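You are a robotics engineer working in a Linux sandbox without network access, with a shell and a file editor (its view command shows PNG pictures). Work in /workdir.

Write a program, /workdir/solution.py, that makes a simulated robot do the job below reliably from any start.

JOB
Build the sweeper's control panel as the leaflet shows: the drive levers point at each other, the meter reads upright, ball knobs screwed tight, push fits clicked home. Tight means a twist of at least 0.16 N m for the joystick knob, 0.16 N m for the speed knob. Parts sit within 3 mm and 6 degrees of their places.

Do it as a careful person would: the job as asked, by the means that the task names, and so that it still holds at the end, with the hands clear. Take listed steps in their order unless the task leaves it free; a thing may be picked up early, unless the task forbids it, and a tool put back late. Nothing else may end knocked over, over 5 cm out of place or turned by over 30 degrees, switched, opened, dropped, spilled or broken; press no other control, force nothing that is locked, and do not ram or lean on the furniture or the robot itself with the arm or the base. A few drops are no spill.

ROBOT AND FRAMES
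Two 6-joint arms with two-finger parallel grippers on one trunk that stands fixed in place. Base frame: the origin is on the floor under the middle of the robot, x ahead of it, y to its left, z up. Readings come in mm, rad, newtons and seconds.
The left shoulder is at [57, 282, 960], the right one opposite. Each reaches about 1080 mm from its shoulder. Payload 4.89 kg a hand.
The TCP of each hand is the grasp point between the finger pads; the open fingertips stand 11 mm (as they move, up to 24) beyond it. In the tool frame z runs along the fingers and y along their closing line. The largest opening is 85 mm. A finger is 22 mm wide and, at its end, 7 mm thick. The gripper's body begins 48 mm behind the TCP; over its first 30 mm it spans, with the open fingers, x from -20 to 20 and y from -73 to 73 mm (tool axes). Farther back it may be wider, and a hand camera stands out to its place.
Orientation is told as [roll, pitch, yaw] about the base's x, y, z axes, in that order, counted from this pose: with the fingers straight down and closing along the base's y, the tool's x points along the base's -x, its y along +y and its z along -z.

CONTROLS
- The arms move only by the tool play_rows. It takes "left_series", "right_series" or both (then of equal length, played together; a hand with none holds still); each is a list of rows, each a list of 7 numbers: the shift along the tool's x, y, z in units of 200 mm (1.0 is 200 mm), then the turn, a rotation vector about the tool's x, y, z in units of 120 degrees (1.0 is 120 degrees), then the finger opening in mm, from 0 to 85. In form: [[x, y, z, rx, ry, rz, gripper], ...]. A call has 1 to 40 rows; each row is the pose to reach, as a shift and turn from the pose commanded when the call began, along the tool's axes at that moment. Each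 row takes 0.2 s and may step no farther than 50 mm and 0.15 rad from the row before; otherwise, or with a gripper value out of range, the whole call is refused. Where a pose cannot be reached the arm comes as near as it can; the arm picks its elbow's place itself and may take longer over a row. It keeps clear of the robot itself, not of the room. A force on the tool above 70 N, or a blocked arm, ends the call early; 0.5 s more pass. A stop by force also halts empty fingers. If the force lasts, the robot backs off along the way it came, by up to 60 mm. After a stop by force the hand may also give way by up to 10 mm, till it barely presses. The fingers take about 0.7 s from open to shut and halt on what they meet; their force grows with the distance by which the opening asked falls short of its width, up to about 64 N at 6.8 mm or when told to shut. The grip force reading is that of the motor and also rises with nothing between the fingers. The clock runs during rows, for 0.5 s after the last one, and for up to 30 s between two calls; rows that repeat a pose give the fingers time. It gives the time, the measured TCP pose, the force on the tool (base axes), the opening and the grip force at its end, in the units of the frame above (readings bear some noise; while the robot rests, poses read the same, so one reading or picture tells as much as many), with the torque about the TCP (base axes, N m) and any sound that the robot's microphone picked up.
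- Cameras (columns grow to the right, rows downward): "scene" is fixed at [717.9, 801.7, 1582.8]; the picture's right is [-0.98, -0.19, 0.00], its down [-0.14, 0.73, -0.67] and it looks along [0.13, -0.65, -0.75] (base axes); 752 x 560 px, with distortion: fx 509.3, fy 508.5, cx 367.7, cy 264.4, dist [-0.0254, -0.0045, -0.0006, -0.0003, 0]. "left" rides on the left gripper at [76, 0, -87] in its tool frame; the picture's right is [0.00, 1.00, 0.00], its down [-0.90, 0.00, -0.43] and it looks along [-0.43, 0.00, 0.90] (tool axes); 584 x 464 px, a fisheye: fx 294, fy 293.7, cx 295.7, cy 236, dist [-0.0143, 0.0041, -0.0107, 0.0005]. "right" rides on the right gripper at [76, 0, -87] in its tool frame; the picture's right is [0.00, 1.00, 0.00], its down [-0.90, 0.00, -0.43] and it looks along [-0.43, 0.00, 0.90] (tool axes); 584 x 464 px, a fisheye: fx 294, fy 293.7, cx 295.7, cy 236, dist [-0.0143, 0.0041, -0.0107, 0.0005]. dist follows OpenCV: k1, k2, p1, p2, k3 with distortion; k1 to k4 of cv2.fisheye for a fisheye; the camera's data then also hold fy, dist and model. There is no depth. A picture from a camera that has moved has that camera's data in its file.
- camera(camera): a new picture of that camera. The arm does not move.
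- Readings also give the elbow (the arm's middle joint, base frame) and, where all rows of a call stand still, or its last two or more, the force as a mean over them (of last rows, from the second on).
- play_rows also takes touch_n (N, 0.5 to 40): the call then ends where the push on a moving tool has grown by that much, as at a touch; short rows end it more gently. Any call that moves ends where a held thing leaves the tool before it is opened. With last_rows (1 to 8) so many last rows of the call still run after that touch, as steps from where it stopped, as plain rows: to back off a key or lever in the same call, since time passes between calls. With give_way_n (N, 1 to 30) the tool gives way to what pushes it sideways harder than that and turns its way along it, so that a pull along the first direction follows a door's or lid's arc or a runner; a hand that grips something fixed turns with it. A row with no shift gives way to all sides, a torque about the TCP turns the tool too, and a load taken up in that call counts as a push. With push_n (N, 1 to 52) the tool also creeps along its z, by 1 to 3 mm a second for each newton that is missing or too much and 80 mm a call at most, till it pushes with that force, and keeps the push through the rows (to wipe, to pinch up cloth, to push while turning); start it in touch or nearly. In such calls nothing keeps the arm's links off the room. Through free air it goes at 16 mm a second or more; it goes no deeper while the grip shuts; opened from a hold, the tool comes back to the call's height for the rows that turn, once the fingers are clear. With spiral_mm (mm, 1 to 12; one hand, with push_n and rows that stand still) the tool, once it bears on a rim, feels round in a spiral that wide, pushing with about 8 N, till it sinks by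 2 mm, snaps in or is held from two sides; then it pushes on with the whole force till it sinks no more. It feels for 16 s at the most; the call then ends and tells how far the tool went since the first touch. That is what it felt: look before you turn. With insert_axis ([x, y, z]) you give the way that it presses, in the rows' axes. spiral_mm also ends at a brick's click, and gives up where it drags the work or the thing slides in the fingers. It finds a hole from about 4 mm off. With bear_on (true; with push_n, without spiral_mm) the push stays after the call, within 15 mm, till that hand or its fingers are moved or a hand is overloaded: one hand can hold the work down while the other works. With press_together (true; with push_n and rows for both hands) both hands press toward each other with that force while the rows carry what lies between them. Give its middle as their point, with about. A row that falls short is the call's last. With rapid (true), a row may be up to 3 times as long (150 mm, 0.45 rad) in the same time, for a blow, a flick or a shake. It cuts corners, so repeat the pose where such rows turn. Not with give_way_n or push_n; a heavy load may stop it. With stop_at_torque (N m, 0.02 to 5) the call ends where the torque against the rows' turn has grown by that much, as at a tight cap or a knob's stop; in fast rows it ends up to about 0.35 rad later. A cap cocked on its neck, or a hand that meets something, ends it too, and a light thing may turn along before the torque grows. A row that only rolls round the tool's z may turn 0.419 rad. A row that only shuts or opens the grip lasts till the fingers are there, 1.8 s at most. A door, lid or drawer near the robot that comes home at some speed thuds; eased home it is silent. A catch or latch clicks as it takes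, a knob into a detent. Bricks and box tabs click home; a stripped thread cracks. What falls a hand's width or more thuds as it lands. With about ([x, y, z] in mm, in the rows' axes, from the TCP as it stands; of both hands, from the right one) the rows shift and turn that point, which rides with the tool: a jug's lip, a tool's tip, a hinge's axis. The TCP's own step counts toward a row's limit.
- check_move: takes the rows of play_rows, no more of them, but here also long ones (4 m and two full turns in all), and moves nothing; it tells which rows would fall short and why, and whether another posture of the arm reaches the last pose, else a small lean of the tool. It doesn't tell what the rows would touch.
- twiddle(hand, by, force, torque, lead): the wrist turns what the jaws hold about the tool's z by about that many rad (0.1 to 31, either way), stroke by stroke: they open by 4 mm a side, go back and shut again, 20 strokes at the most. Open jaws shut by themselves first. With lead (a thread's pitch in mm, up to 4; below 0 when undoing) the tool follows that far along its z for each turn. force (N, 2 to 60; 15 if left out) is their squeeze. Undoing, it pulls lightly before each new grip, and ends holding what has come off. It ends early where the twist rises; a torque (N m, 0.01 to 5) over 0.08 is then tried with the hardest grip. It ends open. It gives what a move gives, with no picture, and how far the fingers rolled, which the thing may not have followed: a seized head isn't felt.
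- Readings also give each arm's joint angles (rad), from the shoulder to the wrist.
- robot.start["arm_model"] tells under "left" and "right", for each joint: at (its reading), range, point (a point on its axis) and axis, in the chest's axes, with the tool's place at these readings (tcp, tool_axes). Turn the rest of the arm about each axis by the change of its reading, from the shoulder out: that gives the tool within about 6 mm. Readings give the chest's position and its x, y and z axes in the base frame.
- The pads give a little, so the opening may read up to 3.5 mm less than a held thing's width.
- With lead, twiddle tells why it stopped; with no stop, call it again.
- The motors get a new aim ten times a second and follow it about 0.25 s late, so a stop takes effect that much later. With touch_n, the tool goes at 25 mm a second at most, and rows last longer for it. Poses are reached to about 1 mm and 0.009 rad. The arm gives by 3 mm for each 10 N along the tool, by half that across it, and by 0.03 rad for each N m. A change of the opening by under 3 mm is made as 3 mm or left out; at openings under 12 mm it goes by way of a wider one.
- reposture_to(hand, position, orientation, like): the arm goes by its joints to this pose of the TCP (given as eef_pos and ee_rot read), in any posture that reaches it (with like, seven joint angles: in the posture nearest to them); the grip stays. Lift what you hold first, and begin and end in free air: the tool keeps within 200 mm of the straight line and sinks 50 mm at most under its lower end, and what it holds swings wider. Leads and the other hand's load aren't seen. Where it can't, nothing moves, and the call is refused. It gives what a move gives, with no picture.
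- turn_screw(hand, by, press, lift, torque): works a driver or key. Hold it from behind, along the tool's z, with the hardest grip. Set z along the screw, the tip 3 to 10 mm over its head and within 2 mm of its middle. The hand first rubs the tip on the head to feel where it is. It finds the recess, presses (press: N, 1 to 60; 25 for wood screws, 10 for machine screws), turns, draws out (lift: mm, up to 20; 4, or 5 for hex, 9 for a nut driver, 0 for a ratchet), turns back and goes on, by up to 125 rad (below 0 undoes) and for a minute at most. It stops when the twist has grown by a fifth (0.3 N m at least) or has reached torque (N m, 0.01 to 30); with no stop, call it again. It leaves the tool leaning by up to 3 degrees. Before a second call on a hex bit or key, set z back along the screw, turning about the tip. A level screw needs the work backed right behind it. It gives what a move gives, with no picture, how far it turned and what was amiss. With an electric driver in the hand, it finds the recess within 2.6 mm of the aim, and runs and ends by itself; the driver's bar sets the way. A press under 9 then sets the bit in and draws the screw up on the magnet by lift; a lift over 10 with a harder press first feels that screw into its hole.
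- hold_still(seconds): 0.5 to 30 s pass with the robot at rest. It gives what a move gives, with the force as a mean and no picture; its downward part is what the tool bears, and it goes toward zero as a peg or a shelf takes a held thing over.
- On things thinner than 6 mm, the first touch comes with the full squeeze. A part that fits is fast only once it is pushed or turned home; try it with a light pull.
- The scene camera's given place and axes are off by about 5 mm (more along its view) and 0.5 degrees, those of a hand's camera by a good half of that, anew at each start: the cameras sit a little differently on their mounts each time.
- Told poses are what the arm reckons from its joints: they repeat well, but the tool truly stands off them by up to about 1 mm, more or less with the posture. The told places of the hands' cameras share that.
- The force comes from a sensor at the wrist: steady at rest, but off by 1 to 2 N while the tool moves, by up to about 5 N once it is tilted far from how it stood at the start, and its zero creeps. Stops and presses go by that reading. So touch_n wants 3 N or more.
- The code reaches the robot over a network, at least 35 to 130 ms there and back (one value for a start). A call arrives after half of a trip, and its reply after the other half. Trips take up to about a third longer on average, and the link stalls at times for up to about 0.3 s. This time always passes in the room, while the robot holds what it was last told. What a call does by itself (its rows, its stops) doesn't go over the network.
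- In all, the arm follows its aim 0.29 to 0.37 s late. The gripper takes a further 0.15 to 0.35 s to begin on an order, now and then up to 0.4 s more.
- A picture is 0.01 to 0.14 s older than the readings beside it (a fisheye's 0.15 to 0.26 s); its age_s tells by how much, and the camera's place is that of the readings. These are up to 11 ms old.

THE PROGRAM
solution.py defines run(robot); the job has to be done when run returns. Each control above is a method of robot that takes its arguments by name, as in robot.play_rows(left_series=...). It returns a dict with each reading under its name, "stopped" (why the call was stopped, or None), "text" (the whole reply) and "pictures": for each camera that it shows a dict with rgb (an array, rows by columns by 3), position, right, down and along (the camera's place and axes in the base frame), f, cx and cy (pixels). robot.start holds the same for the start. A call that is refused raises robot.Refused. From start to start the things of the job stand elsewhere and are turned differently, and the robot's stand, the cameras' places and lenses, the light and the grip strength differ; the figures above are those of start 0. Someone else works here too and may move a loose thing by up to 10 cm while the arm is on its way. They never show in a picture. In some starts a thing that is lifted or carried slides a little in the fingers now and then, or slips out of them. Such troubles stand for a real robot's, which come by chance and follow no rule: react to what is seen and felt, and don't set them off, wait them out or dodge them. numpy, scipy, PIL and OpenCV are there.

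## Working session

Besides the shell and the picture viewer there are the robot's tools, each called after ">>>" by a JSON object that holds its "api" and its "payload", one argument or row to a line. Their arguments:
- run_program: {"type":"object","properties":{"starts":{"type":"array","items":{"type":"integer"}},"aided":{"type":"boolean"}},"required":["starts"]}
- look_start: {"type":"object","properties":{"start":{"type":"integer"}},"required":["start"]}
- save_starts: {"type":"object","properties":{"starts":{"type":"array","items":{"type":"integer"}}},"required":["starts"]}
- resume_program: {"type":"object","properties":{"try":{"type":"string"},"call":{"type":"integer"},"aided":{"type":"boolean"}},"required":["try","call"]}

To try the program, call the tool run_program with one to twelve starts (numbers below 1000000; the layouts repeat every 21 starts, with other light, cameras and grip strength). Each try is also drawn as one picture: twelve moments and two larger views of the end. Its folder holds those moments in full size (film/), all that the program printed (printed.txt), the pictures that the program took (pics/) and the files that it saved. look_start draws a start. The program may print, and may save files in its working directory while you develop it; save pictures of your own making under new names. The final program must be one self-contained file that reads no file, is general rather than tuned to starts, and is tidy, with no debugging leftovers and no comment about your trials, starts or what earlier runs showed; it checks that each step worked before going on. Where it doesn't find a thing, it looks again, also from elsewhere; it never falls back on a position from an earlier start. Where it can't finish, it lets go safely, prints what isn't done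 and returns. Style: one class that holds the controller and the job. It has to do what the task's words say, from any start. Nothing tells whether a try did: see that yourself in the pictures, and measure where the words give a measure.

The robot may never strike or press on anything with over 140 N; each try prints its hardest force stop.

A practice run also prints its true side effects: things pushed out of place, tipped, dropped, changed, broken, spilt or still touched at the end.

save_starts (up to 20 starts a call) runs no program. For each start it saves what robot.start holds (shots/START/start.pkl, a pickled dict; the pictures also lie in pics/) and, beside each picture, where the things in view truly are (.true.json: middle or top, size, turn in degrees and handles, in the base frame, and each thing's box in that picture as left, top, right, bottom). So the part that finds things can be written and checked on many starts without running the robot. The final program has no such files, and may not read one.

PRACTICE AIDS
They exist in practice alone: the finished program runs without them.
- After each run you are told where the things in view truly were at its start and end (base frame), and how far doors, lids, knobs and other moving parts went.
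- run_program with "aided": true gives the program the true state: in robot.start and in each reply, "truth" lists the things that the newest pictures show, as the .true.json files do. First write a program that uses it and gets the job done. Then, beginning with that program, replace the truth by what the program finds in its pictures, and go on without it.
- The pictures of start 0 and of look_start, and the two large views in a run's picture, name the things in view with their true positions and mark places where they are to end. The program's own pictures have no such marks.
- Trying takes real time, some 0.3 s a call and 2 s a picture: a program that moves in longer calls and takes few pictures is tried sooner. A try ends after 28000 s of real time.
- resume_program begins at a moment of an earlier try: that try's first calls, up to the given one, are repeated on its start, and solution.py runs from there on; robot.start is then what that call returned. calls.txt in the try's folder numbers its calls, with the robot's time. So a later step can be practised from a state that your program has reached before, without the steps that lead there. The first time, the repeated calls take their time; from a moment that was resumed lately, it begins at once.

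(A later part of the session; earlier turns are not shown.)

```bash
cd /workdir; cat dev/src/40_pictures.py dev/src/45_finding.py dev/src/47_searching.py
```

```text
# ---------------------------------------------------------------- pictures

def in_pixels(view, points):
    """Projects points of the base frame through the fisheye lens."""
    c = (np.asarray(points, float) - view.pose[:3, 3]) @ view.pose[:3, :3]
    radial = np.hypot(c[..., 0], c[..., 1]) + 1e-9
    angle = np.minimum(np.arctan2(radial, c[..., 2]), 1.35)
    a2, k = angle * angle, view.dist
    scale = angle * (1 + a2 * (k[0] + a2 * (k[1] + a2 * (k[2] + a2 * k[3])))) / radial
    return c[..., :2] * scale[..., None] * view.focal + view.centre


def sample(image, pixels):
    """The image's values at these pixels, in their arrangement."""
    flat = np.asarray(pixels, np.float32).reshape(-1, 2)
    grid = np.resize(flat, (len(flat) // 512 + 1, 512, 2))
    values = cv2.remap(image, grid, None, cv2.INTER_LINEAR).reshape(-1, *image.shape[2:])
    return values[:len(flat)].reshape(*np.shape(pixels)[:-1], *image.shape[2:])


def draw_hull(mask, view, points):
    """Marks where a convex body lies in a picture."""
    corners = points[cv2.convexHull(in_pixels(view, points).astype(np.float32), returnPoints=False).ravel()]
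    between = corners[:, None] + (np.roll(corners, -1, 0) - corners)[:, None] * np.linspace(0, 0.8, 5)[:, None]
    cv2.fillPoly(mask, [np.round(in_pixels(view, between).reshape(-1, 2) * 8).astype(np.int32)], 1, shift=3)


def hidden_by(view, things, counts=lambda piece, T: True):
    """The picture's blind places: its rim, the gripper and what counts of these (shape, pose) pairs."""
    mask = np.zeros(view.blind.shape, np.uint8)
    for body, T in things:
        for piece in body.solids:
            points = carry(T, piece.points)
            if unit(points.mean(0) - view.pose[:3, 3]) @ view.pose[:3, 2] > 0.3 and counts(piece, T):
                draw_hull(mask, view, points)
    return np.maximum(view.blind, cv2.dilate(mask, np.ones((5, 5), np.uint8)))


def shown(blind, pixels):
    return sample(1.0 - blind.astype(np.float32), pixels) > 0.99


def tints(rgb):
    """Log brightness, red over green and green over blue of white-balanced colours."""
    total = rgb.sum(-1)
    return np.stack([np.log(total / 3 + 0.03), (rgb[..., 0] - rgb[..., 1]) / (total + 0.2),
                     (rgb[..., 1] - rgb[..., 2]) / (total + 0.2)], -1)


def make_view(picture, tool, opening, mount, white):
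    """A picture with its camera's corrected pose, its blind places and its balanced colours."""
    told = frame(picture["position"], np.column_stack([picture["right"], picture["down"], picture["along"]]))
    view = Record(told=told, pose=told @ mount_error(mount), tool=tool, dist=picture["dist"], raw=picture["rgb"],
                  focal=np.array([picture["f"], picture["fy"]]), centre=np.array([picture["cx"], picture["cy"]]))
    rows, columns = np.indices(view.raw.shape[:2])
    blind = (np.hypot(columns - view.centre[0], rows - view.centre[1]) > 0.985 * view.focal[0]).astype(np.uint8)
    blind[:3], blind[-3:], blind[:, :3], blind[:, -3:] = 1, 1, 1, 1
    for hull in gripper_hulls(opening):
        draw_hull(blind, view, carry(tool, hull))
    view.blind = cv2.dilate(blind, np.ones((7, 7), np.uint8))
    balance(view, white)
    return view


def mount_error(mount):
    return frame(mount[:3], turn(mount[3:] / 200))


def balance(view, white):
    view.rgb = (view.raw / white).astype(np.float32)
    view.tint = tints(cv2.GaussianBlur(view.rgb, (0, 0), 0.9))
    view.likeness = {}


def unlikeness(tint, colour):
    """How far tints lie outside a colour's range, in units of its slack."""
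    low, high, slack = COLOURS[colour]
    return np.linalg.norm((tint - np.clip(tint, low, high)) / slack, axis=-1)


def likeness(view, colour):
    if colour not in view.likeness:
        view.likeness[colour] = (1 / (1 + unlikeness(view.tint, colour) ** 2)).astype(np.float32)
    return view.likeness[colour]


def outline(view, body, T, blind, spacing=3.0):
    """Points on the edges of a shape that the camera sees between two colours, in the shape's frame."""
    eye = carry(inverse(T), view.pose[:3, 3])
    facing = body.planes[:, :3] @ eye + body.planes[:, 3] > 0
    edges = np.flatnonzero(facing[body.sides[:, 0]] != facing[body.sides[:, 1]])
    start, run = body.ends[edges, 0], body.ends[edges, 1] - body.ends[edges, 0]
    pixel = np.linalg.norm(start + run / 2 - eye, axis=1) / view.focal[0]
    sight = unit(start + run / 2 - eye)
    length = np.cumsum(np.linalg.norm(np.cross(run, sight), axis=1) / pixel)
    marks = np.arange(spacing / 2, length[-1] if len(edges) else 0, spacing)
    index = np.searchsorted(length, marks)
    before = np.r_[0, length][index]
    points = start[index] + run[index] * ((marks - before) / (length[index] - before))[:, None]
    keep = shown(blind, in_pixels(view, carry(T, points))) & (points[:, 2] > body.floor) if len(points) else []
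    points, index = points[keep], index[keep]
    sides = body.sides[edges[index]]
    out = unit(np.cross(run[index], points - eye))
    out *= np.sign((out * (body.planes[sides[:, 0], :3] + body.planes[sides[:, 1], :3])).sum(1))[:, None]
    nudge, depth = out * pixel[index, None], np.linalg.norm(points - eye, axis=1)
    colour = body.colours[body.owner[edges[index]]]
    inner, inner_depth = first_hit(body, eye, unit(points - 0.8 * nudge - eye))
    outer, outer_depth = first_hit(body, eye, unit(points + 1.5 * nudge - eye))
    keep = ((body.colours[inner] == colour) & (body.colours[outer] != colour) & (outer_depth > depth - 3)
            & ~np.isin(colour, UNSEEN))
    return Record(points=points[keep], along=unit(run[index][keep]), out=out[keep], colour=colour[keep])


def edge_normals(view, edge, T):
    at = in_pixels(view, carry(T, edge.points))
    along = unit(in_pixels(view, carry(T, edge.points + 0.3 * edge.along)) - at)
    normal = along[:, ::-1] * [1, -1]
    normal *= np.sign((normal * (in_pixels(view, carry(T, edge.points + 0.3 * edge.out)) - at)).sum(1))[:, None]
    return at, along, normal


def find_edges(view, edge, T, reach):
    """Looks across each outline point for the edge where its colour ends; gives pixels, normals and which were found."""
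    at, along, normal = edge_normals(view, edge, T)
    steps = np.arange(-reach - 2.5, reach + 2.6, 0.5)
    across = at[:, None] + steps[:, None] * normal[:, None]
    profile = sum(sample(view.rgb, across + k * along[:, None]) for k in (-1.2, 0, 1.2)) / 3
    smooth = gaussian_filter1d(profile, 1.5, axis=1)
    strength = np.linalg.norm(gaussian_filter1d(profile, 1.5, axis=1, order=1), axis=2)
    tint, away = tints(smooth), np.zeros(strength.shape)
    for colour in set(edge.colour):
        away[edge.colour == colour] = unlikeness(tint[edge.colour == colour], colour)
    inside, outside = away[:, :-8], away[:, 8:]
    before, here, after = strength[:, 3:-5], strength[:, 4:-4], strength[:, 5:-3]
    steps = steps[4:-4]
    merit = (np.minimum(here / smooth.mean(2)[:, 4:-4].clip(0.15), 0.25) * np.clip(outside - inside + 0.15, 0, 1)
             / (1 + 0.25 * inside ** 2) / (1 + (steps / (reach + 1)) ** 2) * (here >= before) * (here > after))
    pick = np.arange(len(at)), merit.argmax(1)
    curve = np.minimum(before[pick] - 2 * here[pick] + after[pick], -1e-9)
    offset = steps[pick[1]] + np.clip(0.25 * (before[pick] - after[pick]) / curve, -0.5, 0.5)
    return at + offset[:, None] * normal, normal, merit[pick] > 0.006


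def nudged(T, change, pivot):
    """A pose after a shift (mm) and a turn (degrees) about a pivot, both along the base's axes."""
    R = turn(np.radians(change[3:]))
    return frame(pivot + change[:3] + R @ (T[:3, 3] - pivot), R @ T[:3, :3])


def fit_edges(views, body, place, count, reaches, blinds, spacing):
    """Finds the values for which a shape's outline lies on the pictures' edges.

    place(values) gives the shape's pose and sets the views' poses; each value's standard deviation is 1. The
    result tells the pose, how many outline points are in view and what share of them lie on an edge.
    """
    values = np.zeros(count)
    result = Record(pose=place(values), values=values, seen=0, support=0.0, spread=np.eye(count))
    for reach in reaches:
        edges = [outline(view, body, result.pose, blind, spacing) for view, blind in zip(views, blinds)]
        found = [(view, edge.points, *find_edges(view, edge, result.pose, reach))
                 for view, edge in zip(views, edges) if len(edge.points)]
        if not found:
            break

        def misfit(trial):
            T = place(trial)
            return np.concatenate([((in_pixels(view, carry(T, points[ok])) - target[ok]) * normal[ok]).sum(1)
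                                   for view, points, target, normal, ok in found])

        error = misfit(values)
        slope = np.column_stack([(misfit(values + d) - error) * 100 for d in np.eye(count) / 100])
        for width in (reach, reach / 2, reach / 3, 0.7):
            weight = 0.4 / (1 + (error / width) ** 2) ** 2
            spread = np.linalg.inv(slope.T @ (slope * weight[:, None]) + np.eye(count))
            values = values - spread @ (slope.T @ (weight * error) + values)
            error = misfit(values)
        seen = sum(len(edge.points) for edge in edges)
        result = Record(pose=place(values), values=values, seen=seen, spread=spread,
                        support=np.exp(-0.5 * (error / 0.9) ** 2).sum() / seen)
    return result


def fit_pose(views, body, T, freedom, reaches=(6, 3, 2), blinds=None, pivot=None, spacing=3.0):
    """Moves a shape from T onto its edges; the columns of freedom are the likely changes (see nudged)."""
    pivot = carry(T, body.middle) if pivot is None else pivot
    return fit_edges(views, body, lambda values: nudged(T, freedom @ values, pivot), freedom.shape[1], reaches,
                     blinds or [view.blind for view in views], spacing)


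def fit_mount(views, T):
    """Finds the panel's pose, and with it how the camera truly sits on the hand."""
    def place(values):
        for view in views:
            view.pose = view.told @ mount_error(2 * values[3:])
        return nudged(T, freedoms(10, 10, yaw=3) @ values[:3], T[:3, 3])

    blinds = [hidden_by(view, [(PANEL_STEMS, T)]) for view in views]
    fit = fit_edges(views, PANEL_TOP, place, 9, (10, 6, 3, 2), blinds, 5.0)
    return fit, 2 * fit.values[3:]


def freedoms(x=0, y=0, z=0, tip=0, yaw=0):
    spread = np.diag([x, y, z, tip, tip, yaw]).astype(float)
    return spread[:, spread.any(0)]




def flat_grid(z, low, high, step):
    """Points of a level plane between two corners; rows run along y."""
    x, y = np.meshgrid(np.arange(low[0], high[0], step), np.arange(low[1], high[1], step), indexing="ij")
    return np.stack([x, y, np.full(x.shape, z)], -1)


def spot_panel(view):
    """The panel's rough pose, from the pattern of its dark holes."""
    step = 2.5
    grid = flat_grid(PANEL_Z, (450, -500), (1200, 500), step)
    pixels = in_pixels(view, grid)
    seen, light = shown(view.blind, pixels).astype(np.float32), sample(view.tint[..., 0], pixels)
    wide, narrow = (cv2.GaussianBlur(light * seen, (0, 0), size / step)
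                    / (cv2.GaussianBlur(seen, (0, 0), size / step) + 1e-3) for size in (18, 5))
    spots, best = np.clip(wide - narrow, -0.3, 0.3) * seen, (-np.inf, None)
    for yaw in np.radians(np.arange(-135, -45, 1.0)):
        holes = carry(upright(0, 0, 0, yaw), [(x, y, 0) for x, y, _ in HOLES])[:, :2] / step
        score = sum(np.roll(spots, -np.round(hole).astype(int), (0, 1)) for hole in holes)
        if score.max() > best[0]:
            best = score.max(), upright(*grid.reshape(-1, 3)[score.argmax()], yaw)
    return best[1]


def panel_colour(view, T):
    """The colour that the grey panel has in a picture."""
    pixels = in_pixels(view, carry(T, flat_grid(0, (-270, -110), (270, 110), 8).reshape(-1, 3)))
    return np.median(sample(view.raw, pixels)[shown(view.blind, pixels)], axis=0)


def templates(body, yaw, step):
    """For each colour of a shape as seen from above a kernel that rewards it inside and blames it round about."""
    reach = step * np.ceil(np.hypot(*np.abs(body.points[:, :2]).max(0)) / step + 5)
    grid = flat_grid(0, (-reach, -reach), (reach + 1, reach + 1), step)
    local, eye = carry(upright(0, 0, 0, -yaw), grid), UP * 1e4
    near = ((local[..., :2] >= body.low[:2]) & (local[..., :2] <= body.high[:2])).all(-1)
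    hit = np.full(near.shape, -1)
    hit[near] = first_hit(body, eye, unit(local[near] - eye))[0]
    kernels = {}
    for colour in set(body.colours[hit[hit >= 0]]) - set(UNSEEN):
        inside = (body.colours[hit] == colour).astype(np.uint8)
        if inside.sum() * step ** 2 > 60:
            around = cv2.dilate(inside, np.ones((9, 9), np.uint8)) - cv2.dilate(inside, np.ones((3, 3), np.uint8))
            kernels[colour] = (inside / inside.sum() - 0.7 * around / around.sum()).astype(np.float32)
    return kernels


def candidates(views, body, foot, level, yaws, low, high, count):
    """The likeliest poses of an upright shape between two corners; level is the height of its outline."""
    step = 2.0
    grid = flat_grid(foot + level, low, high, step)
    pixels = [in_pixels(view, grid) for view in views]
    seen = [shown(view.blind, where) for view, where in zip(views, pixels)]
    maps = {colour: sum(sample(likeness(view, colour), where) * ok for view, where, ok in zip(views, pixels, seen))
            / (sum(seen) + 0.05).astype(np.float32) for colour in set(body.colours[:-1]) - set(UNSEEN)}
    scores = np.array([np.mean([cv2.filter2D(maps[colour], -1, kernel, borderType=cv2.BORDER_CONSTANT)
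                                for colour, kernel in templates(body, yaw, step).items()], axis=0) for yaw in yaws])
    best, found = scores.max(0), []
    while len(found) < count and best.max() > 0.12:
        i, j = np.unravel_index(best.argmax(), best.shape)
        found.append(upright(*grid[i, j, :2], foot, yaws[scores[:, i, j].argmax()]))
        local = carry(inverse(found[-1]), grid)[..., :2]
        best[(np.abs(local) < np.minimum((body.high - body.low)[:2] / 2 + 6, 30)).all(-1)] = 0
    return found


def agreement(views, body, T, blinds=None):
    """How well a shape's colours match those of the pictures, from 0 to 1."""
    totals = {}
    for view, blind in zip(views, blinds or [view.blind for view in views]):
        eye = carry(inverse(T), view.pose[:3, 3])
        rays = unit(body.samples - eye)
        hit, depth = first_hit(body, eye, rays)
        pixels = in_pixels(view, carry(T, body.samples))
        ok = shown(blind, pixels) & (body.samples[:, 2] > body.floor)
        for colour in set(body.colours[hit[ok & (hit >= 0)]]) - set(UNSEEN):
            totals.setdefault(colour, []).extend(sample(likeness(view, colour), pixels[ok & (body.colours[hit] == colour)]))
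    means = [np.mean(values) for values in totals.values() if len(values) > 5]
    return float(np.mean(means)) if means else 0.0


def top_of(view, T, height, radius):
    """Points of a disc on a part's top, in its frame, and the pixels that show them."""
    points = flat_grid(height, (-radius, -radius), (radius, radius), 0.4).reshape(-1, 3)
    points = points[np.linalg.norm(points[:, :2], axis=1) < radius]
    pixels = in_pixels(view, carry(T, points))
    seen = shown(view.blind, pixels)
    return points[seen, :2], pixels[seen]


def turned_to_slot(view, T):
    """The key switch's pose with x along its dark slot."""
    points, pixels = top_of(view, T, 31, 8)
    if len(points) < 1000:
        return T
    light = sample(view.rgb, pixels).mean(1)
    dark = np.clip(0.7 * np.median(light) - light, 1e-9, None)
    (a, b), (_, c) = np.cov(points.T, aweights=dark)
    return T @ upright(0, 0, 0, np.arctan2(2 * b, a - c) / 2)


def turned_to_mark(view, T):
    """The meter's pose with y toward its red mark."""
    points, pixels = top_of(view, T, 33.3, 27)
    red = points[sample(view.tint[..., 1], pixels) > 0.13] if len(points) else []
    if len(red) < 20:
        return T
    x, y = np.median(red, axis=0)
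    return T @ upright(0, 0, 0, np.arctan2(-x, y))


def standing_out(view):
    """For each pixel how much it differs from the ground round about, from 0 to 1."""
    scale = np.array([40, 400, 400], np.float32)
    ground = (cv2.medianBlur(np.clip(view.tint * scale + 128, 0, 255).astype(np.uint8), 101) - 127.5) / scale
    return 1 - np.exp(-(((view.tint - ground) / (0.22, 0.022, 0.022)) ** 2).sum(-1))


def evidence(view, blind, colours):
    """For each colour a map of how much each pixel speaks for it (above zero) or against it."""
    odd = standing_out(view) if set(colours) & set(FAINT) else 1
    maps = [(likeness(view, colour) * (odd if colour in FAINT else 1) - 0.35) * (1 - blind) for colour in colours]
    return [cv2.GaussianBlur(one.astype(np.float32), (0, 0), 1.5) for one in maps]


def search(views, blinds, body, low, high, count=6):
    """The likeliest poses of a shape that lies in any way between two corners.

    Random poses are bettered by random changes, each on its own, and the worst are given up as this goes on.
    """
    skin, chance = patches(body), np.random.default_rng(0)
    colours, layer = np.unique(skin.colours, return_inverse=True)
    maps = [evidence(view, blind, colours) for view, blind in zip(views, blinds)]
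    stacks, (height, width) = [np.vstack(some) for some in maps], blinds[0].shape

    def rate(R, p, every=1):
        points, total = skin.points[::every] @ R.transpose(0, 2, 1) + p[:, None], 0
        for view, stack in zip(views, stacks):
            facing = unit(((view.pose[:3, 3] - p)[:, None] @ R)[:, 0] - body.middle) @ skin.normals[::every].T
            pixels = in_pixels(view, points).clip(0, (width - 1, height - 1)) + layer[::every, None] * (0, height)
            total = total + (sample(stack, pixels) * facing.clip(0)).mean(1)
        return total - (BENCH_Z - 2 - points[..., 2].min(1)).clip(0) / 100

    def anywhere(number):
        return body.samples[chance.integers(len(body.samples), size=number), :, None]

    grid = np.vstack([flat_grid(z, low, high, 5.0).reshape(-1, 3) for z in np.arange(BENCH_Z + 5, BENCH_Z + 150, 7)])
    merit = sum(sample(np.max(some, axis=0), in_pixels(view, grid)) for view, some in zip(views, maps))
    weight = np.exp((merit - merit.max()) / 0.12 - (grid[:, 2] - PANEL_Z - 30).clip(0) / 30)
    R = Rotation.from_quat(chance.normal(size=(8000, 4))).as_matrix()
    p = grid[chance.choice(len(grid), len(R), p=weight / weight.sum())] - (R @ anywhere(len(R)))[..., 0]
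    keep, tries = np.argsort(-rate(R, p, 3))[:120], 24
    R, p = R[keep], p[keep]
    for size, left in zip(np.geomspace(1, 0.12, 26), np.geomspace(120, 24, 26).astype(int)):
        number = len(R) * tries
        reach = size * chance.lognormal(0, 0.8, (number, 1)) * (np.arange(number) % tries > 0)[:, None]
        spin = chance.normal(size=(number, 3)) * (chance.random((number, 3)) < 0.5) * reach * 0.45
        shift = chance.normal(size=(number, 3)) * (chance.random((number, 3)) < 0.4) * reach * 7
        R, p, pivot = R.repeat(tries, 0), p.repeat(tries, 0), anywhere(number)
        turned = R @ turn(spin)
        R, p = turned, p + (R @ (pivot + shift[..., None]) - turned @ pivot)[..., 0]
        score = rate(R, p, 1 + (size > 0.4)).reshape(-1, tries)
        keep = (score.argmax(1) + tries * np.arange(len(score)))[np.argsort(-score.max(1))[:left]]
        R, p = R[keep], p[keep]
    found = []
    for T in map(frame, p, R):
        if len(found) < count and all(unlike(body, T, other) for other in found):
            found.append(T)
    return found


def unlike(body, A, B):
    """Whether two poses of a shape differ in more than a turn that leaves it as it looks."""
    return (distance_to(body, carry(inverse(A) @ B, body.skin)).max() > 5
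            or (A[:3, 2] @ B[:3, 2] < 0.5 and len(set(body.colours)) > 2))
```

```bash
cd /workdir; cat dev/src/50_motion.py dev/src/55_planning.py
```

```text
class Trouble(Exception):
    """A step did not go as planned."""


class PanelBuilder:
    """The controller and the job."""

    def __init__(self, robot):
        self.robot = robot
        self.state = dict(robot.start)
        self.sounds = ""
        self.arms = {hand: self.read_arm(hand) for hand in HANDS}
        self.opening = {hand: 85.0 for hand in HANDS}
        self.mount = {hand: np.zeros(6) for hand in HANDS}
        self.white = {hand: np.full(3, 128.0) for hand in HANDS}
        self.panel = {hand: None for hand in HANDS}
        self.parts = []
        self.fixtures = {}
        self.held = {hand: None for hand in HANDS}

    # ------------------------------------------------------------ arm model

    def read_arm(self, hand):
        model = self.state["arm_model"][hand]
        chest = frame(self.state["chest position"], np.array(self.state["chest axes"]).T)
        point, tcp = carry(chest, model["point"]), carry(chest, model["tcp"])
        axis = np.array(model["axis"]) @ chest[:3, :3].T
        along = chest[:3, :3] @ np.array(model["tool_axes"][2])
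        hand_length = (tcp - point[5]) @ along
        wrist = tcp - hand_length * along
        links = [np.linalg.norm(np.cross(b - a, axis[1])) for a, b in ((point[1], point[3]), (point[3], point[4]))]
        return Record(base=point[0], offset=(wrist - point[0]) @ axis[1], span=sum(links), hand=hand_length,
                      knuckle=np.linalg.norm(wrist - point[5]), twist=model["range"][6][1])

    def posture(self, hand, p, along):
        """Where the wrist lies for a TCP and a direction of the fingers, and how much reach is left."""
        arm = self.arms[hand]
        wrist = p - arm.hand * along
        d = wrist - arm.base
        bearing = np.arctan2(d[1], d[0]) - np.arcsin(np.clip(arm.offset / np.hypot(d[0], d[1]), -1, 1))
        ahead = np.array([np.cos(bearing), np.sin(bearing), 0.0])
        across = np.array([-ahead[1], ahead[0], 0.0])
        out = unit(np.cross(along, across))
        knuckle = wrist - arm.knuckle * out
        spare = arm.span - np.hypot((knuckle - arm.base) @ ahead, knuckle[2] - arm.base[2])
        return Record(wrist=wrist, knuckle=knuckle, ahead=ahead, across=across, out=out,
                      side=np.cross(out, along), spare=spare)

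    def twist_and_spare(self, hand, T):
        """The last joint's angle at a pose, and the reach that is left there."""
        at = self.posture(hand, T[:3, 3], T[:3, 2])
        return np.arctan2(-T[:3, 0] @ at.side, -T[:3, 0] @ at.out), at.spare

    def reaches(self, hand, T, spare=3.0):
        twist, left = self.twist_and_spare(hand, T)
        return left >= spare and abs(twist) < self.arms[hand].twist - 0.06

    def pose_of(self, hand, p, along, twist):
        """The tool pose with this last joint's angle, drawn in as far as the arm's reach asks for."""
        along = unit(along)
        at = self.posture(hand, p, along)
        for _ in range(3):
            if at.spare < 1.9:
                p = p + (at.spare - 2) * at.ahead
                at = self.posture(hand, p, along)
        x = -np.cos(twist) * at.out - np.sin(twist) * at.side
        return frame(p, np.column_stack([x, np.cross(along, x), along]))

    def within_reach(self, hand, T):
        return self.pose_of(hand, T[:3, 3], T[:3, 2], self.twist_and_spare(hand, T)[0])

    # ------------------------------------------------------------ motion

    def tool(self, hand):
        R = Rotation.from_euler("xyz", self.state[hand + "_ee_rot"]).as_matrix() @ FINGERS_DOWN
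        return frame(self.state[hand + "_eef_pos"], R)

    def width(self, hand):
        return self.state[hand + "_gripper_width"]

    def force(self, hand):
        return np.array(self.state[hand + "_ft_force"])

    def call(self, control, **arguments):
        reply = getattr(self.robot, control)(**arguments)
        self.state.update(reply)
        self.sounds += " ".join(line for line in reply["text"].splitlines() if line.startswith("heard")) + " "
        return reply

    def play(self, hand, poses, opening=None, **options):
        """Plays one row for each pose; returns why the call was stopped, or None."""
        if opening is not None:
            self.opening[hand] = float(np.clip(opening, 0, 85))
        back = inverse(self.tool(hand))
        steps = [back @ T for T in poses]
        rows = [[*map(float, S[:3, 3] / 200), *map(float, rotvec_of(S) / np.radians(120)), self.opening[hand]]
                for S in steps]
        stopped = self.call("play_rows", **{hand + "_series": rows}, **options)["stopped"]
        part = self.held[hand]
        if part is not None and not self.gripping(hand):
            part.pose, part.state, self.held[hand] = self.pose_now(part), "dropped", None
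            raise Trouble("it slipped out of the fingers")
        return stopped

    def gripping(self, hand):
        return self.state[hand + "_grip_force"] > 4 and self.width(hand) > 3

    @staticmethod
    def line(A, B, step=40.0):
        """Poses from A (left out) to B, a row apart."""
        distance, angle = gap(A, B)
        count = max(1, int(np.ceil(max(distance / step, angle / 7.5))))
        spin = rotvec_of(inverse(A) @ B)
        return [frame(A[:3, 3] + (B[:3, 3] - A[:3, 3]) * s, A[:3, :3] @ turn(spin * s))
                for s in np.arange(1, count + 1) / count]

    def sweep(self, hand, A, B, step=40.0):
        """Like line, but the last joint turns within its range."""
        twists = [self.twist_and_spare(hand, T)[0] for T in (A, B)]
        count = len(self.line(A, B, step))
        while True:
            path = [self.pose_of(hand, A[:3, 3] * (1 - s) + B[:3, 3] * s, A[:3, 2] * (1 - s) + B[:3, 2] * s,
                                 twists[0] * (1 - s) + twists[1] * s)
                    for s in np.linspace(0, 1, count + 1)]
            worst = max(gap(a, b)[1] for a, b in zip(path, path[1:]))
            if worst <= 7.5:
                return path
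            count = int(np.ceil(count * worst / 7.4))

    def follow(self, hand, path, opening=None, rest=1):
        """Moves through free air along the poses, and makes sure that the last one is reached."""
        rows, last = [], self.tool(hand)
        for T in path:
            rows += self.line(last, T, 45.0 if self.held[hand] is None else 25.0)
            last = T
        while rows:
            here, count = self.tool(hand), 1
            while count < min(len(rows), 36) and gap(here, rows[count])[1] < 165:
                count += 1
            chunk, rows = rows[:count], rows[count:]
            stopped = self.play(hand, self.line(here, chunk[0], 48.0) + chunk[1:] + chunk[-1:] * (0 if rows else rest),
                                opening)
            distance, angle = gap(self.tool(hand), chunk[-1])
            if stopped or distance > 15 or angle > 5:
                raise Trouble(f"the {hand} arm did not get through: {stopped or 'it fell short'}")

    def settle(self, hand, T, within=0.7):
        """Takes out what is left of a move's error."""
        for _ in range(2):
            distance, angle = gap(self.tool(hand), T)
            if distance < within and angle < 0.35:
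                return
            self.follow(hand, [T])

    def grip(self, hand, opening, rows=3):
        return self.play(hand, [self.tool(hand)] * rows, opening)

    def slide(self, hand, T, touch=8.0):
        """Moves straight to a pose and stops at a touch; tells whether it got there."""
        path = self.line(self.tool(hand), T, 5.0)
        for first in range(0, len(path), 38):
            chunk = path[first:first + 38]
            if self.play(hand, chunk + chunk[-1:], touch_n=touch):
                return False
        return True

    def push(self, hand, most, travel):
        """Presses down on what the hand touches, harder and harder, and eases off again.

        It ends at a click, at the force most, or where the hand has sunk by travel. Tells whether a click was heard.
        """
        start, zero, asked = self.tool(hand), self.force(hand)[2], 0.0
        give = (UP + start[2, 2] * start[:3, 2]) / 2
        while ("snap" not in self.sounds and self.force(hand)[2] - zero < most and asked < most + travel
               and start[2, 3] - self.tool(hand)[2, 3] < travel):
            more = 3.5 if asked else 9.0
            asked += more
            if self.play(hand, [shifted(self.tool(hand), -more * give)] * 4):
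                return "snap" in self.sounds
        if asked:
            self.play(hand, [shifted(start, asked * give + 2 * (self.tool(hand) - start)[:3, 3])] * 3)
        return "snap" in self.sounds

    # ------------------------------------------------------------ planning

    def obstacles(self, hand, but=None):
        """Everything that stands on the bench, as (shape, pose) pairs."""
        panel = self.panel[hand]
        return [*([] if panel is None else [(PANEL_BOX, panel), (PANEL_STEMS, panel)]), *self.fixtures.values(),
                *((part.kind.body, part.pose) for part in self.parts if part is not but and part.state != "held")]

    def hand_spheres(self, hand, T, opening):
        """Spheres that fill the gripper and the wrist."""
        at = self.posture(hand, T[:3, 3], T[:3, 2])
        return np.vstack([placed(T, np.vstack(gripper_spheres(round(opening)))),
                          chain(at.wrist + 45 * T[:3, 2], at.wrist, 48), chain(at.wrist, at.knuckle, 52),
                          chain(at.knuckle, at.knuckle - self.arms[hand].offset * at.across, 52)])

    def room_at(self, hand, T, opening, things):
        """The room round the hand at a pose, and round what it holds."""
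        spheres, part = self.hand_spheres(hand, T, opening), self.held[hand]
        if part is not None:
            skin = carry(T @ part.in_hand, part.kind.body.skin)
            spheres = np.vstack([spheres, np.column_stack([skin, np.ones(len(skin))])])
        return clearance(spheres, things)

    def route(self, hand, A, B, opening):
        """The lowest free way between two poses."""
        things = self.obstacles(hand)
        ends = [self.room_at(hand, T, opening, things) for T in (A, B)]
        best = -np.inf, None
        for rise in (-np.inf, 0, 20, 40, 60, 90, 120, 160, 200):
            height = max(A[2, 3], B[2, 3]) + rise
            corners = [A, *(self.within_reach(hand, shifted(T, UP * max(height - T[2, 3], 0))) for T in (A, B)), B]
            legs = [(P, Q) for P, Q in zip(corners, corners[1:]) if max(gap(P, Q)) > 0.5]
            margin = 0.0
            for T in (T for P, Q in legs for T in self.sweep(hand, P, Q, 12.0)):
                wanted = min(18, *(room - 1 + 0.25 * gap(T, end)[0] * (room > 0) for room, end in zip(ends, (A, B))))
                margin = min(margin, self.room_at(hand, T, opening, things) - wanted)
                if margin < best[0]:
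                    break
            if margin > best[0]:
                best = margin, [T for P, Q in legs for T in self.sweep(hand, P, Q)[1:]]
            if margin >= 0:
                break
        if best[0] < -8:
            raise Trouble(f"there is no free way for the {hand} hand")
        return best[1] + [B]

    def travel(self, hand, T, opening=None):
        """Moves to a pose by a free way."""
        widest = max(self.width(hand), self.opening[hand] if opening is None else opening)
        self.follow(hand, self.route(hand, self.tool(hand), T, widest), opening)

    @staticmethod
    def standoff(kind, hold):
        """How far from a hold the hand must draw back for the fingertips to be clear of the part."""
        skin = carry(inverse(hold.pose), kind.body.skin)
        beside = (np.abs(skin[:, 0]) < 22) & (np.abs(skin[:, 1]) < hold.width / 2 + 20)
        return fingertip(hold.width) - skin[beside, 2].min() + 14

    def room_to_grip(self, hand, part, hold, pose, slack):
        """The least room round the fingers on their way to a part at a pose, when they are open by slack."""
        T, things = pose @ hold.pose, self.obstacles(hand, part)
        opening, distance = min(hold.width + slack, 85), self.standoff(part.kind, hold)
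        room = clearance(self.hand_spheres(hand, T, hold.width), things)
        for share in (0, 0.35, 0.7, 1):
            if room > 0:
                room = min(room, clearance(self.hand_spheres(hand, backed(T, share * distance), opening), things))
        return room

    @staticmethod
    def suits(kind, hold):
        """Whether only the pads touch the part in this hold, and the open fingers get to it."""
        itself = [(kind.body, frame(UP * 1000))]
        T, opening = shifted(hold.pose, UP * 1000), round(min(hold.width + PICK_SLACK, 85))
        body, pads = gripper_spheres(round(hold.width))
        wide = np.vstack(gripper_spheres(opening))
        return (clearance(placed(T, body), itself) > 1 and clearance(placed(T, pads), itself) > -1.5
                and all(clearance(placed(backed(T, d), wide), itself) > 3 for d in (0, 12, 24, 36, 48)))

    def choose_hold(self, part, step, hands):
        """The hand, the hold and the part's final pose that suit best both where it is and where it goes."""
        kind, known, options = part.kind, {}, []

        def once(test, hand, T, *more):
            key = test, hand, (np.round(T, 1) + 0.0).tobytes()
            if key not in known:
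                known[key] = test(hand, T, *more)
            return known[key]

        def twist_if_reached(hand, T, rise):
            if all(self.reaches(hand, shifted(T, UP * z)) for z in (0, rise)):
                return np.degrees(self.twist_and_spare(hand, T)[0])

        def room(hand, T, hold, slack):
            return self.room_to_grip(hand, part, hold, T @ inverse(hold.pose), slack)

        for hand, hold in product(hands, kind.holds):
            there = once(twist_if_reached, hand, part.pose @ hold.pose, kind.hidden + 5)
            for spin in np.arange(0, 360, 360 / (kind.fold or 24)) if there is not None else ():
                goal = self.goal_of(hand, step) @ upright(0, 0, 0, np.radians(spin))
                here = once(twist_if_reached, hand, goal @ hold.pose, step.depth + 12)
                if here is not None:
                    flipped = kind.fold == 2 and goal[:3, 0] @ part.pose[:3, 0] < 0
                    cost = hold.cost + (abs(there) + abs(here) + abs(there - here)) / 30 + 10 * flipped
                    options.append((cost + 15 * hands.index(hand), hand, hold, goal))
        options.sort(key=lambda option: option[0])
        best = np.inf, None
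        for cost, hand, hold, goal in options:
            if cost >= best[0]:
                break
            least = once(room, hand, part.pose @ hold.pose, hold, PICK_SLACK)
            if least > 2 and self.suits(kind, hold):
                least = min(least, 2 * once(room, hand, shifted(goal, UP * step.free) @ hold.pose, hold, DROP_SLACK))
                cost += 4 * max(7 - least, 0)
                if least > 2 and cost < best[0]:
                    best = cost, Record(hand=hand, hold=hold, goal=goal, cost=cost, room=least)
        return best[1]

    def goal_of(self, hand, step):
        return self.panel[hand] @ step.place
```

```bash
cd /workdir; cat dev/src/60_seeing.py dev/src/70_job.py
```

```text
    # ------------------------------------------------------------ seeing

    def look(self, hand):
        picture = self.robot.camera(camera=hand)["pictures"][hand]
        return make_view(picture, self.tool(hand), self.width(hand), self.mount[hand], self.white[hand])

    def look_from(self, hand, x, y, z, yaw=0.0, pitch=0.0):
        """Takes a picture with open fingers; y and yaw are counted toward the hand's own side."""
        self.travel(hand, self.within_reach(hand, tool_at((x, y * SIDE[hand], z), yaw * SIDE[hand], pitch)), 85)
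        return self.look(hand)

    def viewpoints(self, hand, point, count=3, leans=(25, 35, 45, 55), distances=(230, 290, 360)):
        """Free poses from which a hand sees a point, from sides as different as can be had."""
        things, options, chosen = self.obstacles(hand), [], []
        for heading, lean, distance in product(range(-135, 136, 15), leans, distances):
            T = gazing(point, heading, lean, distance)
            if self.reaches(hand, T, 10) and clearance(self.hand_spheres(hand, T, 85), things) > 20:
                cost = (lean - leans[0]) / 3 + (distance - distances[0]) / 6 + abs(heading) / 40
                options.append(Record(pose=T, sight=tool_at(point, heading, lean)[:3, 2], cost=cost, heading=heading))

        def merit(option):
            return min([np.degrees(np.arccos(min(1, option.sight @ other.sight))) for other in chosen] + [55]) - option.cost

        while options and len(chosen) < count:
            chosen.append(max(options, key=merit))
        return [option.pose for option in sorted(chosen, key=lambda option: option.heading)]

    def look_round(self, hand, point, **options):
        """Takes pictures of a point from several sides."""
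        self.take_turn(hand)
        views = []
        for T in self.viewpoints(hand, point, **options):
            self.travel(hand, T, 85)
            views.append(self.look(hand))
        return views

    def find_panel(self, hand):
        """Finds the panel and, by turning over it, how the hand's camera sits."""
        for x, y, z in (830, 150, 950), (760, 60, 1020), (860, 250, 1020):
            views = [self.look_from(hand, x, y, z)]
            rough = spot_panel(views[0])
            self.white[hand] = panel_colour(views[0], rough)
            balance(views[0], self.white[hand])
            if fit_mount(views, rough)[0].support > 0.6:
                self.panel[hand] = rough
                break
        else:
            raise Trouble("the panel is not to be seen")
        x, y = carry(rough, (-SIDE[hand] * 80, -10, 0))[:2] * (1, SIDE[hand])
        views += [self.look_from(hand, x - 20, y + 70, 950, -100), self.look_from(hand, x - 20, y + 70, 950, 90),
                  self.look_from(hand, x, y, 865)]
        fit, self.mount[hand] = fit_mount(views, rough)
        self.panel[hand] = fit.pose
        return views

    def blinds(self, hand, views, part, T):
        """For each view what hides a part at a pose, or could be taken for it."""
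        things = [(PANEL_STEMS, self.panel[hand]), (PANEL_TOP, self.panel[hand]), *self.fixtures.values(),
                  *((other.kind.body, self.pose_now(other)) for other in self.parts
                    if other is not part and other.state != "lost")]
        colours = {*part.kind.body.colours, *(["hole"] if "black" in part.kind.body.colours else [])}

        def mask(view):
            ends = np.array([view.pose[:3, 3], carry(T, part.kind.body.middle)])

            def counts(piece, X):
                eye, middle = carry(inverse(X), ends)
                beside = (np.array([eye, middle]) @ piece.planes[:, :3].T + piece.planes[:, 3] > -6).all(0).any()
                nearer = np.linalg.norm(piece.points - eye, axis=1).min() < np.linalg.norm(middle - eye)
                return piece.colour in colours or (not beside if piece.colour in ("grey", "wood") else nearer)

            return hidden_by(view, things, counts)

        return [mask(view) for view in views]

    def pose_now(self, part):
        return self.tool(part.hand) @ part.in_hand if part.state == "held" else part.pose

    @staticmethod
    def sightings(views, kind, low, high, count=4):
        """Where parts of a kind stand on the bench between two corners, each with its merit."""
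        body, found = sunk(kind.body, kind.hidden), []
        yaws = np.radians(np.arange(-180, 0, 15)) if kind.fold and kind.name != "lock" else [-np.pi / 2]
        for rough in candidates(views, body, BENCH_Z + kind.foot, kind.level, yaws, low, high, count):
            fit = fit_pose(views, body, rough, freedoms(4, 4, tip=3 * (kind.foot > 0), yaw=6 * (len(yaws) > 1)))
            merit = fit.support * min(1, fit.seen / 25) * min(1, 0.45 + agreement(views, body, fit.pose))
            found.append(Record(kind=kind, pose=fit.pose, merit=merit))
        return found

    def find_rack(self, hand, views):
        """Finds the rack on a hand's side by what stands in it."""
        rack = RACKS[hand]
        low, high = np.sort([(700, SIDE[hand] * -60), (1350, SIDE[hand] * 800)], axis=0)
        whole = sunk(group([(SHAPES[name], T) for name, T in rack.members]), 42)
        pair = group([(SHAPES[name], T) for name, T in rack.members[:2]])
        fits = [fit_pose(views, whole, rough, freedoms(6, 6, yaw=3), (12, 6, 3, 2), spacing=6.0) for rough in
                candidates(views, pair, BENCH_Z, rack.level, np.radians(np.arange(-135, -44, 3)), low, high, 4)]
        best = max(fits, key=lambda fit: fit.support * fit.seen, default=None)
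        if best is None or best.support < 0.45:
            return False
        self.fixtures[hand] = rack.body, best.pose
        self.parts += [Record(kind=KINDS[name], pose=best.pose @ T, state="racked") for name, T in rack.members]
        return True

    def missing(self):
        """The kinds of loose parts that have not been found, once for each part."""
        names = [step.kind.name for step in LEAFLET]
        for part in self.parts:
            names.remove(part.kind.name)
        return [KINDS[name] for name in names if name not in ("lever", "rest", "bar")]

    def find_loose(self, views):
        """Enters the missing parts that these pictures show; views has a list of them for each hand."""
        kinds, found = {kind.name: kind for kind in self.missing()}.values(), []
        for hand, some in views.items():
            things = [(PANEL_BOX, self.panel[hand])] + [(part.kind.body, self.pose_now(part)) for part in self.parts]
            masked = [Record(**{**vars(view), "blind": hidden_by(view, things)}) for view in some]
            low, high = np.sort([(580, SIDE[hand] * -100), (1150, SIDE[hand] * 720)], axis=0)
            found += [sighting for kind in kinds for sighting in self.sightings(masked, kind, low, high)]
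        for sighting in sorted(found, key=lambda sighting: -sighting.merit):
            taken = any(gap(sighting.pose, part.pose)[0] < 22 for part in self.parts)
            if sighting.merit > 0.45 and not taken and any(kind is sighting.kind for kind in self.missing()):
                self.parts.append(Record(kind=sighting.kind, pose=sighting.pose, state="loose"))
                if sighting.kind.name == "key":
                    self.fixtures["key"] = KEY_BLOCK, upright(*sighting.pose[:2, 3], BENCH_Z, yaw_of(sighting.pose))

    def survey(self):
        """Finds the panel, the racks and the loose parts."""
        views = {}
        for hand in HANDS:
            self.take_turn(hand)
            views[hand] = self.find_panel(hand)[:1]
            for spots in RACK_LOOKS[hand]:
                views[hand] += [self.look_from(hand, *spot) for spot in spots]
                if self.find_rack(hand, views[hand]):
                    break
            views[hand] = views[hand][1:] + [self.look_from(hand, *spot) for spot in BENCH_LOOKS[hand]]
        self.find_loose(views)

    def measure(self, hand, part, views):
        """Fits a part that stands free to the pictures."""
        kind = part.kind
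        body, blinds = sunk(kind.body, kind.hidden), self.blinds(hand, views, part, part.pose)
        freedom = freedoms(3, 3, tip=2 * (kind.foot > 0), yaw=4 * (kind.fold > 0))
        pivot = carry(part.pose, (0, 0, kind.hidden))
        fit = fit_pose(views, body, part.pose, freedom, (10, 5, 3, 2), blinds, pivot)
        if kind.name == "meter":
            fit = fit_pose(views, body, turned_to_mark(views[-1], fit.pose), freedom, (5, 3, 2), blinds, pivot)
        if kind.name == "lock":
            fit.pose = turned_to_slot(views[-1], fit.pose)
        fit.agreement = agreement(views, body, fit.pose, blinds)
        return fit

    def measure_in_hand(self, hand, view):
        """Fits the held part to a picture; it may have slid along the fingers or turned between them."""
        part, R = self.held[hand], view.tool[:3, :3]
        T = view.tool @ part.in_hand
        spin = T[:3, 0] if part.kind.name in ("rest", "bar") else T[:3, 2] * 2 * (part.kind.fold > 0)

        def guess(slid, shifts, turns, reach, doubt):
            freedom = np.block([[R * shifts, np.zeros((3, 4))], [np.zeros((3, 3)), R * turns, spin[:, None]]])
            found = fit_pose([view], part.kind.body, shifted(T, -UP * slid), freedom, (reach, reach // 2, 3, 2),
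                             pivot=carry(T, part.hold.point))
            found.merit = found.support - doubt * (1 if found.seen > 25 else 9)
            return found

        firm = (1.5, 0.7, 1.0), (0.5, 1.0, 0.5), 10
        self.both = [guess(0, *firm, 0), guess(4.5, *firm, 0.12), guess(9, *firm, 0.18),
                     guess(0, (4, 0.5, 4), (0.5, 8, 0.5), 20, 0.3)]
        fit = max(self.both, key=lambda found: found.merit)
        if part.kind.name == "lock":
            fit.pose = turned_to_slot(view, fit.pose)
        return fit

    def measure_panel(self, hand, view, near):
        """Fits the panel to a picture; the result is at its best near the given point."""
        things = [(PANEL_STEMS, self.panel[hand])] + [(part.kind.body, self.pose_now(part)) for part in self.parts]
        return fit_pose([view], PANEL_TOP, self.panel[hand], freedoms(1.5, 1.5, yaw=0.3), (5, 3, 2),
                        [hidden_by(view, things)], near, 4.0)

    # ------------------------------------------------------------ handling

    def park(self, hand):
        self.travel(hand, tool_at((540, 520 * SIDE[hand], 1050)), 85)

    def take_turn(self, hand):
        """Gets the other hand out of the way."""
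        for other in HANDS:
            if other != hand and gap(self.tool(other), tool_at((540, 520 * SIDE[other], 1050)))[0] > 20:
                self.park(other)

    @staticmethod
    def hands_for(part):
        return list(HANDS if part.pose[1, 3] > 0 else HANDS[::-1])

    def pick_up(self, part, step):
        """Takes a part by a hold that suits its place; returns the plan."""
        for _ in range(3):
            plan = self.choose_hold(part, step, self.hands_for(part))
            if plan is None:
                raise Trouble("no hold suits it")
            hand, hold = plan.hand, plan.hold
            standoff = self.standoff(part.kind, hold)
            self.take_turn(hand)
            self.travel(hand, backed(part.pose @ hold.pose, standoff), hold.width + PICK_SLACK)
            fit = self.measure(hand, part, [self.look(hand)])
            if fit.support < (0.25 if fit.agreement > 0.85 else 0.4):
                part.state = "dropped"
                raise Trouble("it is not where it was")
            distance, angle = gap(fit.pose, part.pose)
            part.pose = fit.pose
            if distance < 6 and angle < 10 and self.reaches(hand, part.pose @ hold.pose, 0):
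                break
        self.settle(hand, backed(part.pose @ hold.pose, standoff), 1.5)
        if not self.slide(hand, part.pose @ hold.pose):
            raise Trouble("the fingers met something on their way to it")
        self.settle(hand, part.pose @ hold.pose, 0.8)
        squash = 6 * part.kind.soft
        self.grip(hand, hold.width - 9 - squash)
        if not self.gripping(hand) or not -6 - 1.5 * squash < self.width(hand) - hold.width < 3.5:
            raise Trouble(f"the fingers closed to {self.width(hand):.0f} mm on it")
        part.home, part.hand, part.hold, self.held[hand] = (part.state, part.pose), hand, hold, part
        part.state, part.in_hand = "held", inverse(self.tool(hand)) @ part.pose
        part.in_hand[1, 3] -= carry(part.in_hand, hold.point)[1]
        self.slide(hand, shifted(self.tool(hand), UP * (part.kind.hidden + 10)), 20.0)
        return plan

    def let_go(self, hand, state):
        part = self.held[hand]
        part.pose, part.state, self.held[hand] = self.pose_now(part), state, None
        self.grip(hand, part.hold.width + DROP_SLACK)
        self.withdraw(hand, self.standoff(part.kind, part.hold))

    def withdraw(self, hand, distance):
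        self.slide(hand, self.within_reach(hand, backed(self.tool(hand), distance)), 12.0)

    def lower(self, hand, distance, touch):
        self.slide(hand, shifted(self.tool(hand), -UP * distance), touch)

    def put_back(self, hand):
        """Sets the held part down where it was taken from."""
        part = self.held[hand]
        state, pose = part.home
        rise = part.kind.hidden + 10
        self.travel(hand, shifted(pose, UP * rise) @ inverse(part.in_hand))
        self.lower(hand, rise + 4, 6.0)
        self.let_go(hand, state)
        part.pose = pose

    # ------------------------------------------------------------ fitting

    def aim(self, hand, goal, step):
        """Brings the held part over its place and looks at both; returns the place as seen from there."""
        part = self.held[hand]
        self.travel(hand, shifted(goal, UP * (step.depth + 12)) @ inverse(part.in_hand))
        view = self.look(hand)
        fit = self.measure_in_hand(hand, view)
        if fit.support > 0.4 and not part.kind.soft:
            part.in_hand = inverse(view.tool) @ fit.pose
        fit = self.measure_panel(hand, view, goal[:3, 3])
        return fit.pose @ inverse(self.panel[hand]) @ goal if fit.support > 0.4 else goal

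    def insert(self, hand, goal, step):
        """Lowers the held part into its place, feeling for it where it bears on a rim; tells whether it went in."""
        part = self.held[hand]

        def short():
            return self.pose_now(part)[2, 3] - goal[2, 3] - step.rest

        enough = min((step.depth - step.rest) / 2, 6 + step.free)
        T = goal @ inverse(part.in_hand)
        self.follow(hand, [shifted(T, UP * (step.depth + 6))])
        self.slide(hand, shifted(T, UP * (step.rest - 6)), 5.0)
        spirals = 0
        while short() > enough:
            before = short()
            self.lower(hand, before + 6, 9.0)
            if short() > max(before - 1.5, enough):
                if spirals == 2:
                    return False
                spirals += 1
                self.play(hand, [self.tool(hand)] * 3, push_n=10, spiral_mm=2 + 2 * spirals,
                          insert_axis=[float(x) for x in -self.tool(hand)[2, :3]])
        self.lower(hand, short() + 6, 8.0)
        return True

    def press_on(self, part):
        """Presses a part home with the fingertips."""
        for hand, press in product(self.hands_for(part), sorted(part.kind.presses, key=lambda press: press.cost)):
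            T = part.pose @ press.pose
            if (all(self.reaches(hand, shifted(T, UP * z)) for z in (-16, 20))
                    and abs(self.twist_and_spare(hand, T)[0]) < 1.7
                    and clearance(self.hand_spheres(hand, T, press.width), self.obstacles(hand, part)) > 3):
                self.take_turn(hand)
                self.travel(hand, shifted(T, UP * 20))
                self.grip(hand, press.width)
                self.slide(hand, shifted(T, -UP * 6), 4.0)
                clicked = self.push(hand, 52, 8.0)
                self.slide(hand, shifted(T, UP * 25), 12.0)
                return clicked
        return False

    def screw_tight(self, hand):
        """Turns a knob down its thread till the twist has risen; tells whether it has."""
        for _ in range(6):
            stopped = self.call("twiddle", hand=hand, by=31, force=25, torque=KNOB_TWIST, lead=1.25)["stopped"]
            if stopped:
                return "torque asked for" in stopped
        return False

    def fasten(self, hand, step):
        """Screws or pushes the held part home; tells whether that worked."""
        if step.fastening == "screw":
            return self.screw_tight(hand)
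        if step.fastening == "click":
            return self.push(hand, 46, 1.0)
        if not step.free:
            self.push(hand, 12, 8.0)
        return True

    def inspect(self, hand, part, goal):
        """Fits a part that should sit at its place to a new picture."""
        view, body = self.look(hand), sunk(part.kind.body, PANEL_Z - goal[2, 3])
        return fit_pose([view], body, goal, freedoms(1, 1, 4, 1, 2 * (part.kind.fold > 0)), (10, 5, 3, 2),
                        self.blinds(hand, [view], part, goal))

    def fit_part(self, step):
        """Does one step of the leaflet."""
        part = self.part_for(step)
        plan = self.pick_up(part, step)
        hand, goal = plan.hand, plan.goal
        self.sounds = ""
        for _ in range(3):
            goal = self.aim(hand, goal, step)
            if self.insert(hand, goal, step):
                break
            self.slide(hand, shifted(goal, UP * (step.depth + 12)) @ inverse(part.in_hand), 20.0)
        else:
            raise Trouble("it does not go in")
        fast = self.fasten(hand, step)
        self.let_go(hand, "fitted")
        part.pose = goal
        fit = self.inspect(hand, part, goal)
        if not fast and step.fastening == "click":
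            fast = "snap" in self.sounds or self.press_on(part)
        return fast

    def part_for(self, step):
        """The nearest part that is still to be had for a step; one that is missing is looked for."""
        for part in self.parts:
            if part.state == "dropped":
                self.parts = [other for other in self.parts if other is not part]
                self.seek(part)
        free = [part for part in self.parts if part.kind is step.kind and part.state in ("loose", "racked")]
        if not free:
            raise Trouble("it is not to be found")
        return min(free, key=lambda part: part.pose[0, 3])

    def seek(self, part):
        hand = self.hands_for(part)[0]
        x, y = part.pose[0, 3], part.pose[1, 3] * SIDE[hand]
        self.take_turn(hand)
        views = [self.look_from(hand, x + 30, y, 920), self.look_from(hand, x + 30, y + 40, 920, 90),
                 self.look_from(hand, x + 30, y - 40, 920, -90)]
        self.find_loose({hand: views})

    def clear_up(self):
        """After a trouble, sets down what is held and draws the hands back."""
        for hand in HANDS:
            if self.held[hand] is not None:
                self.put_back(hand)
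            elif self.tool(hand)[2, 3] < 1000:
                self.grip(hand, self.width(hand) + DROP_SLACK)
                self.withdraw(hand, 30)
```

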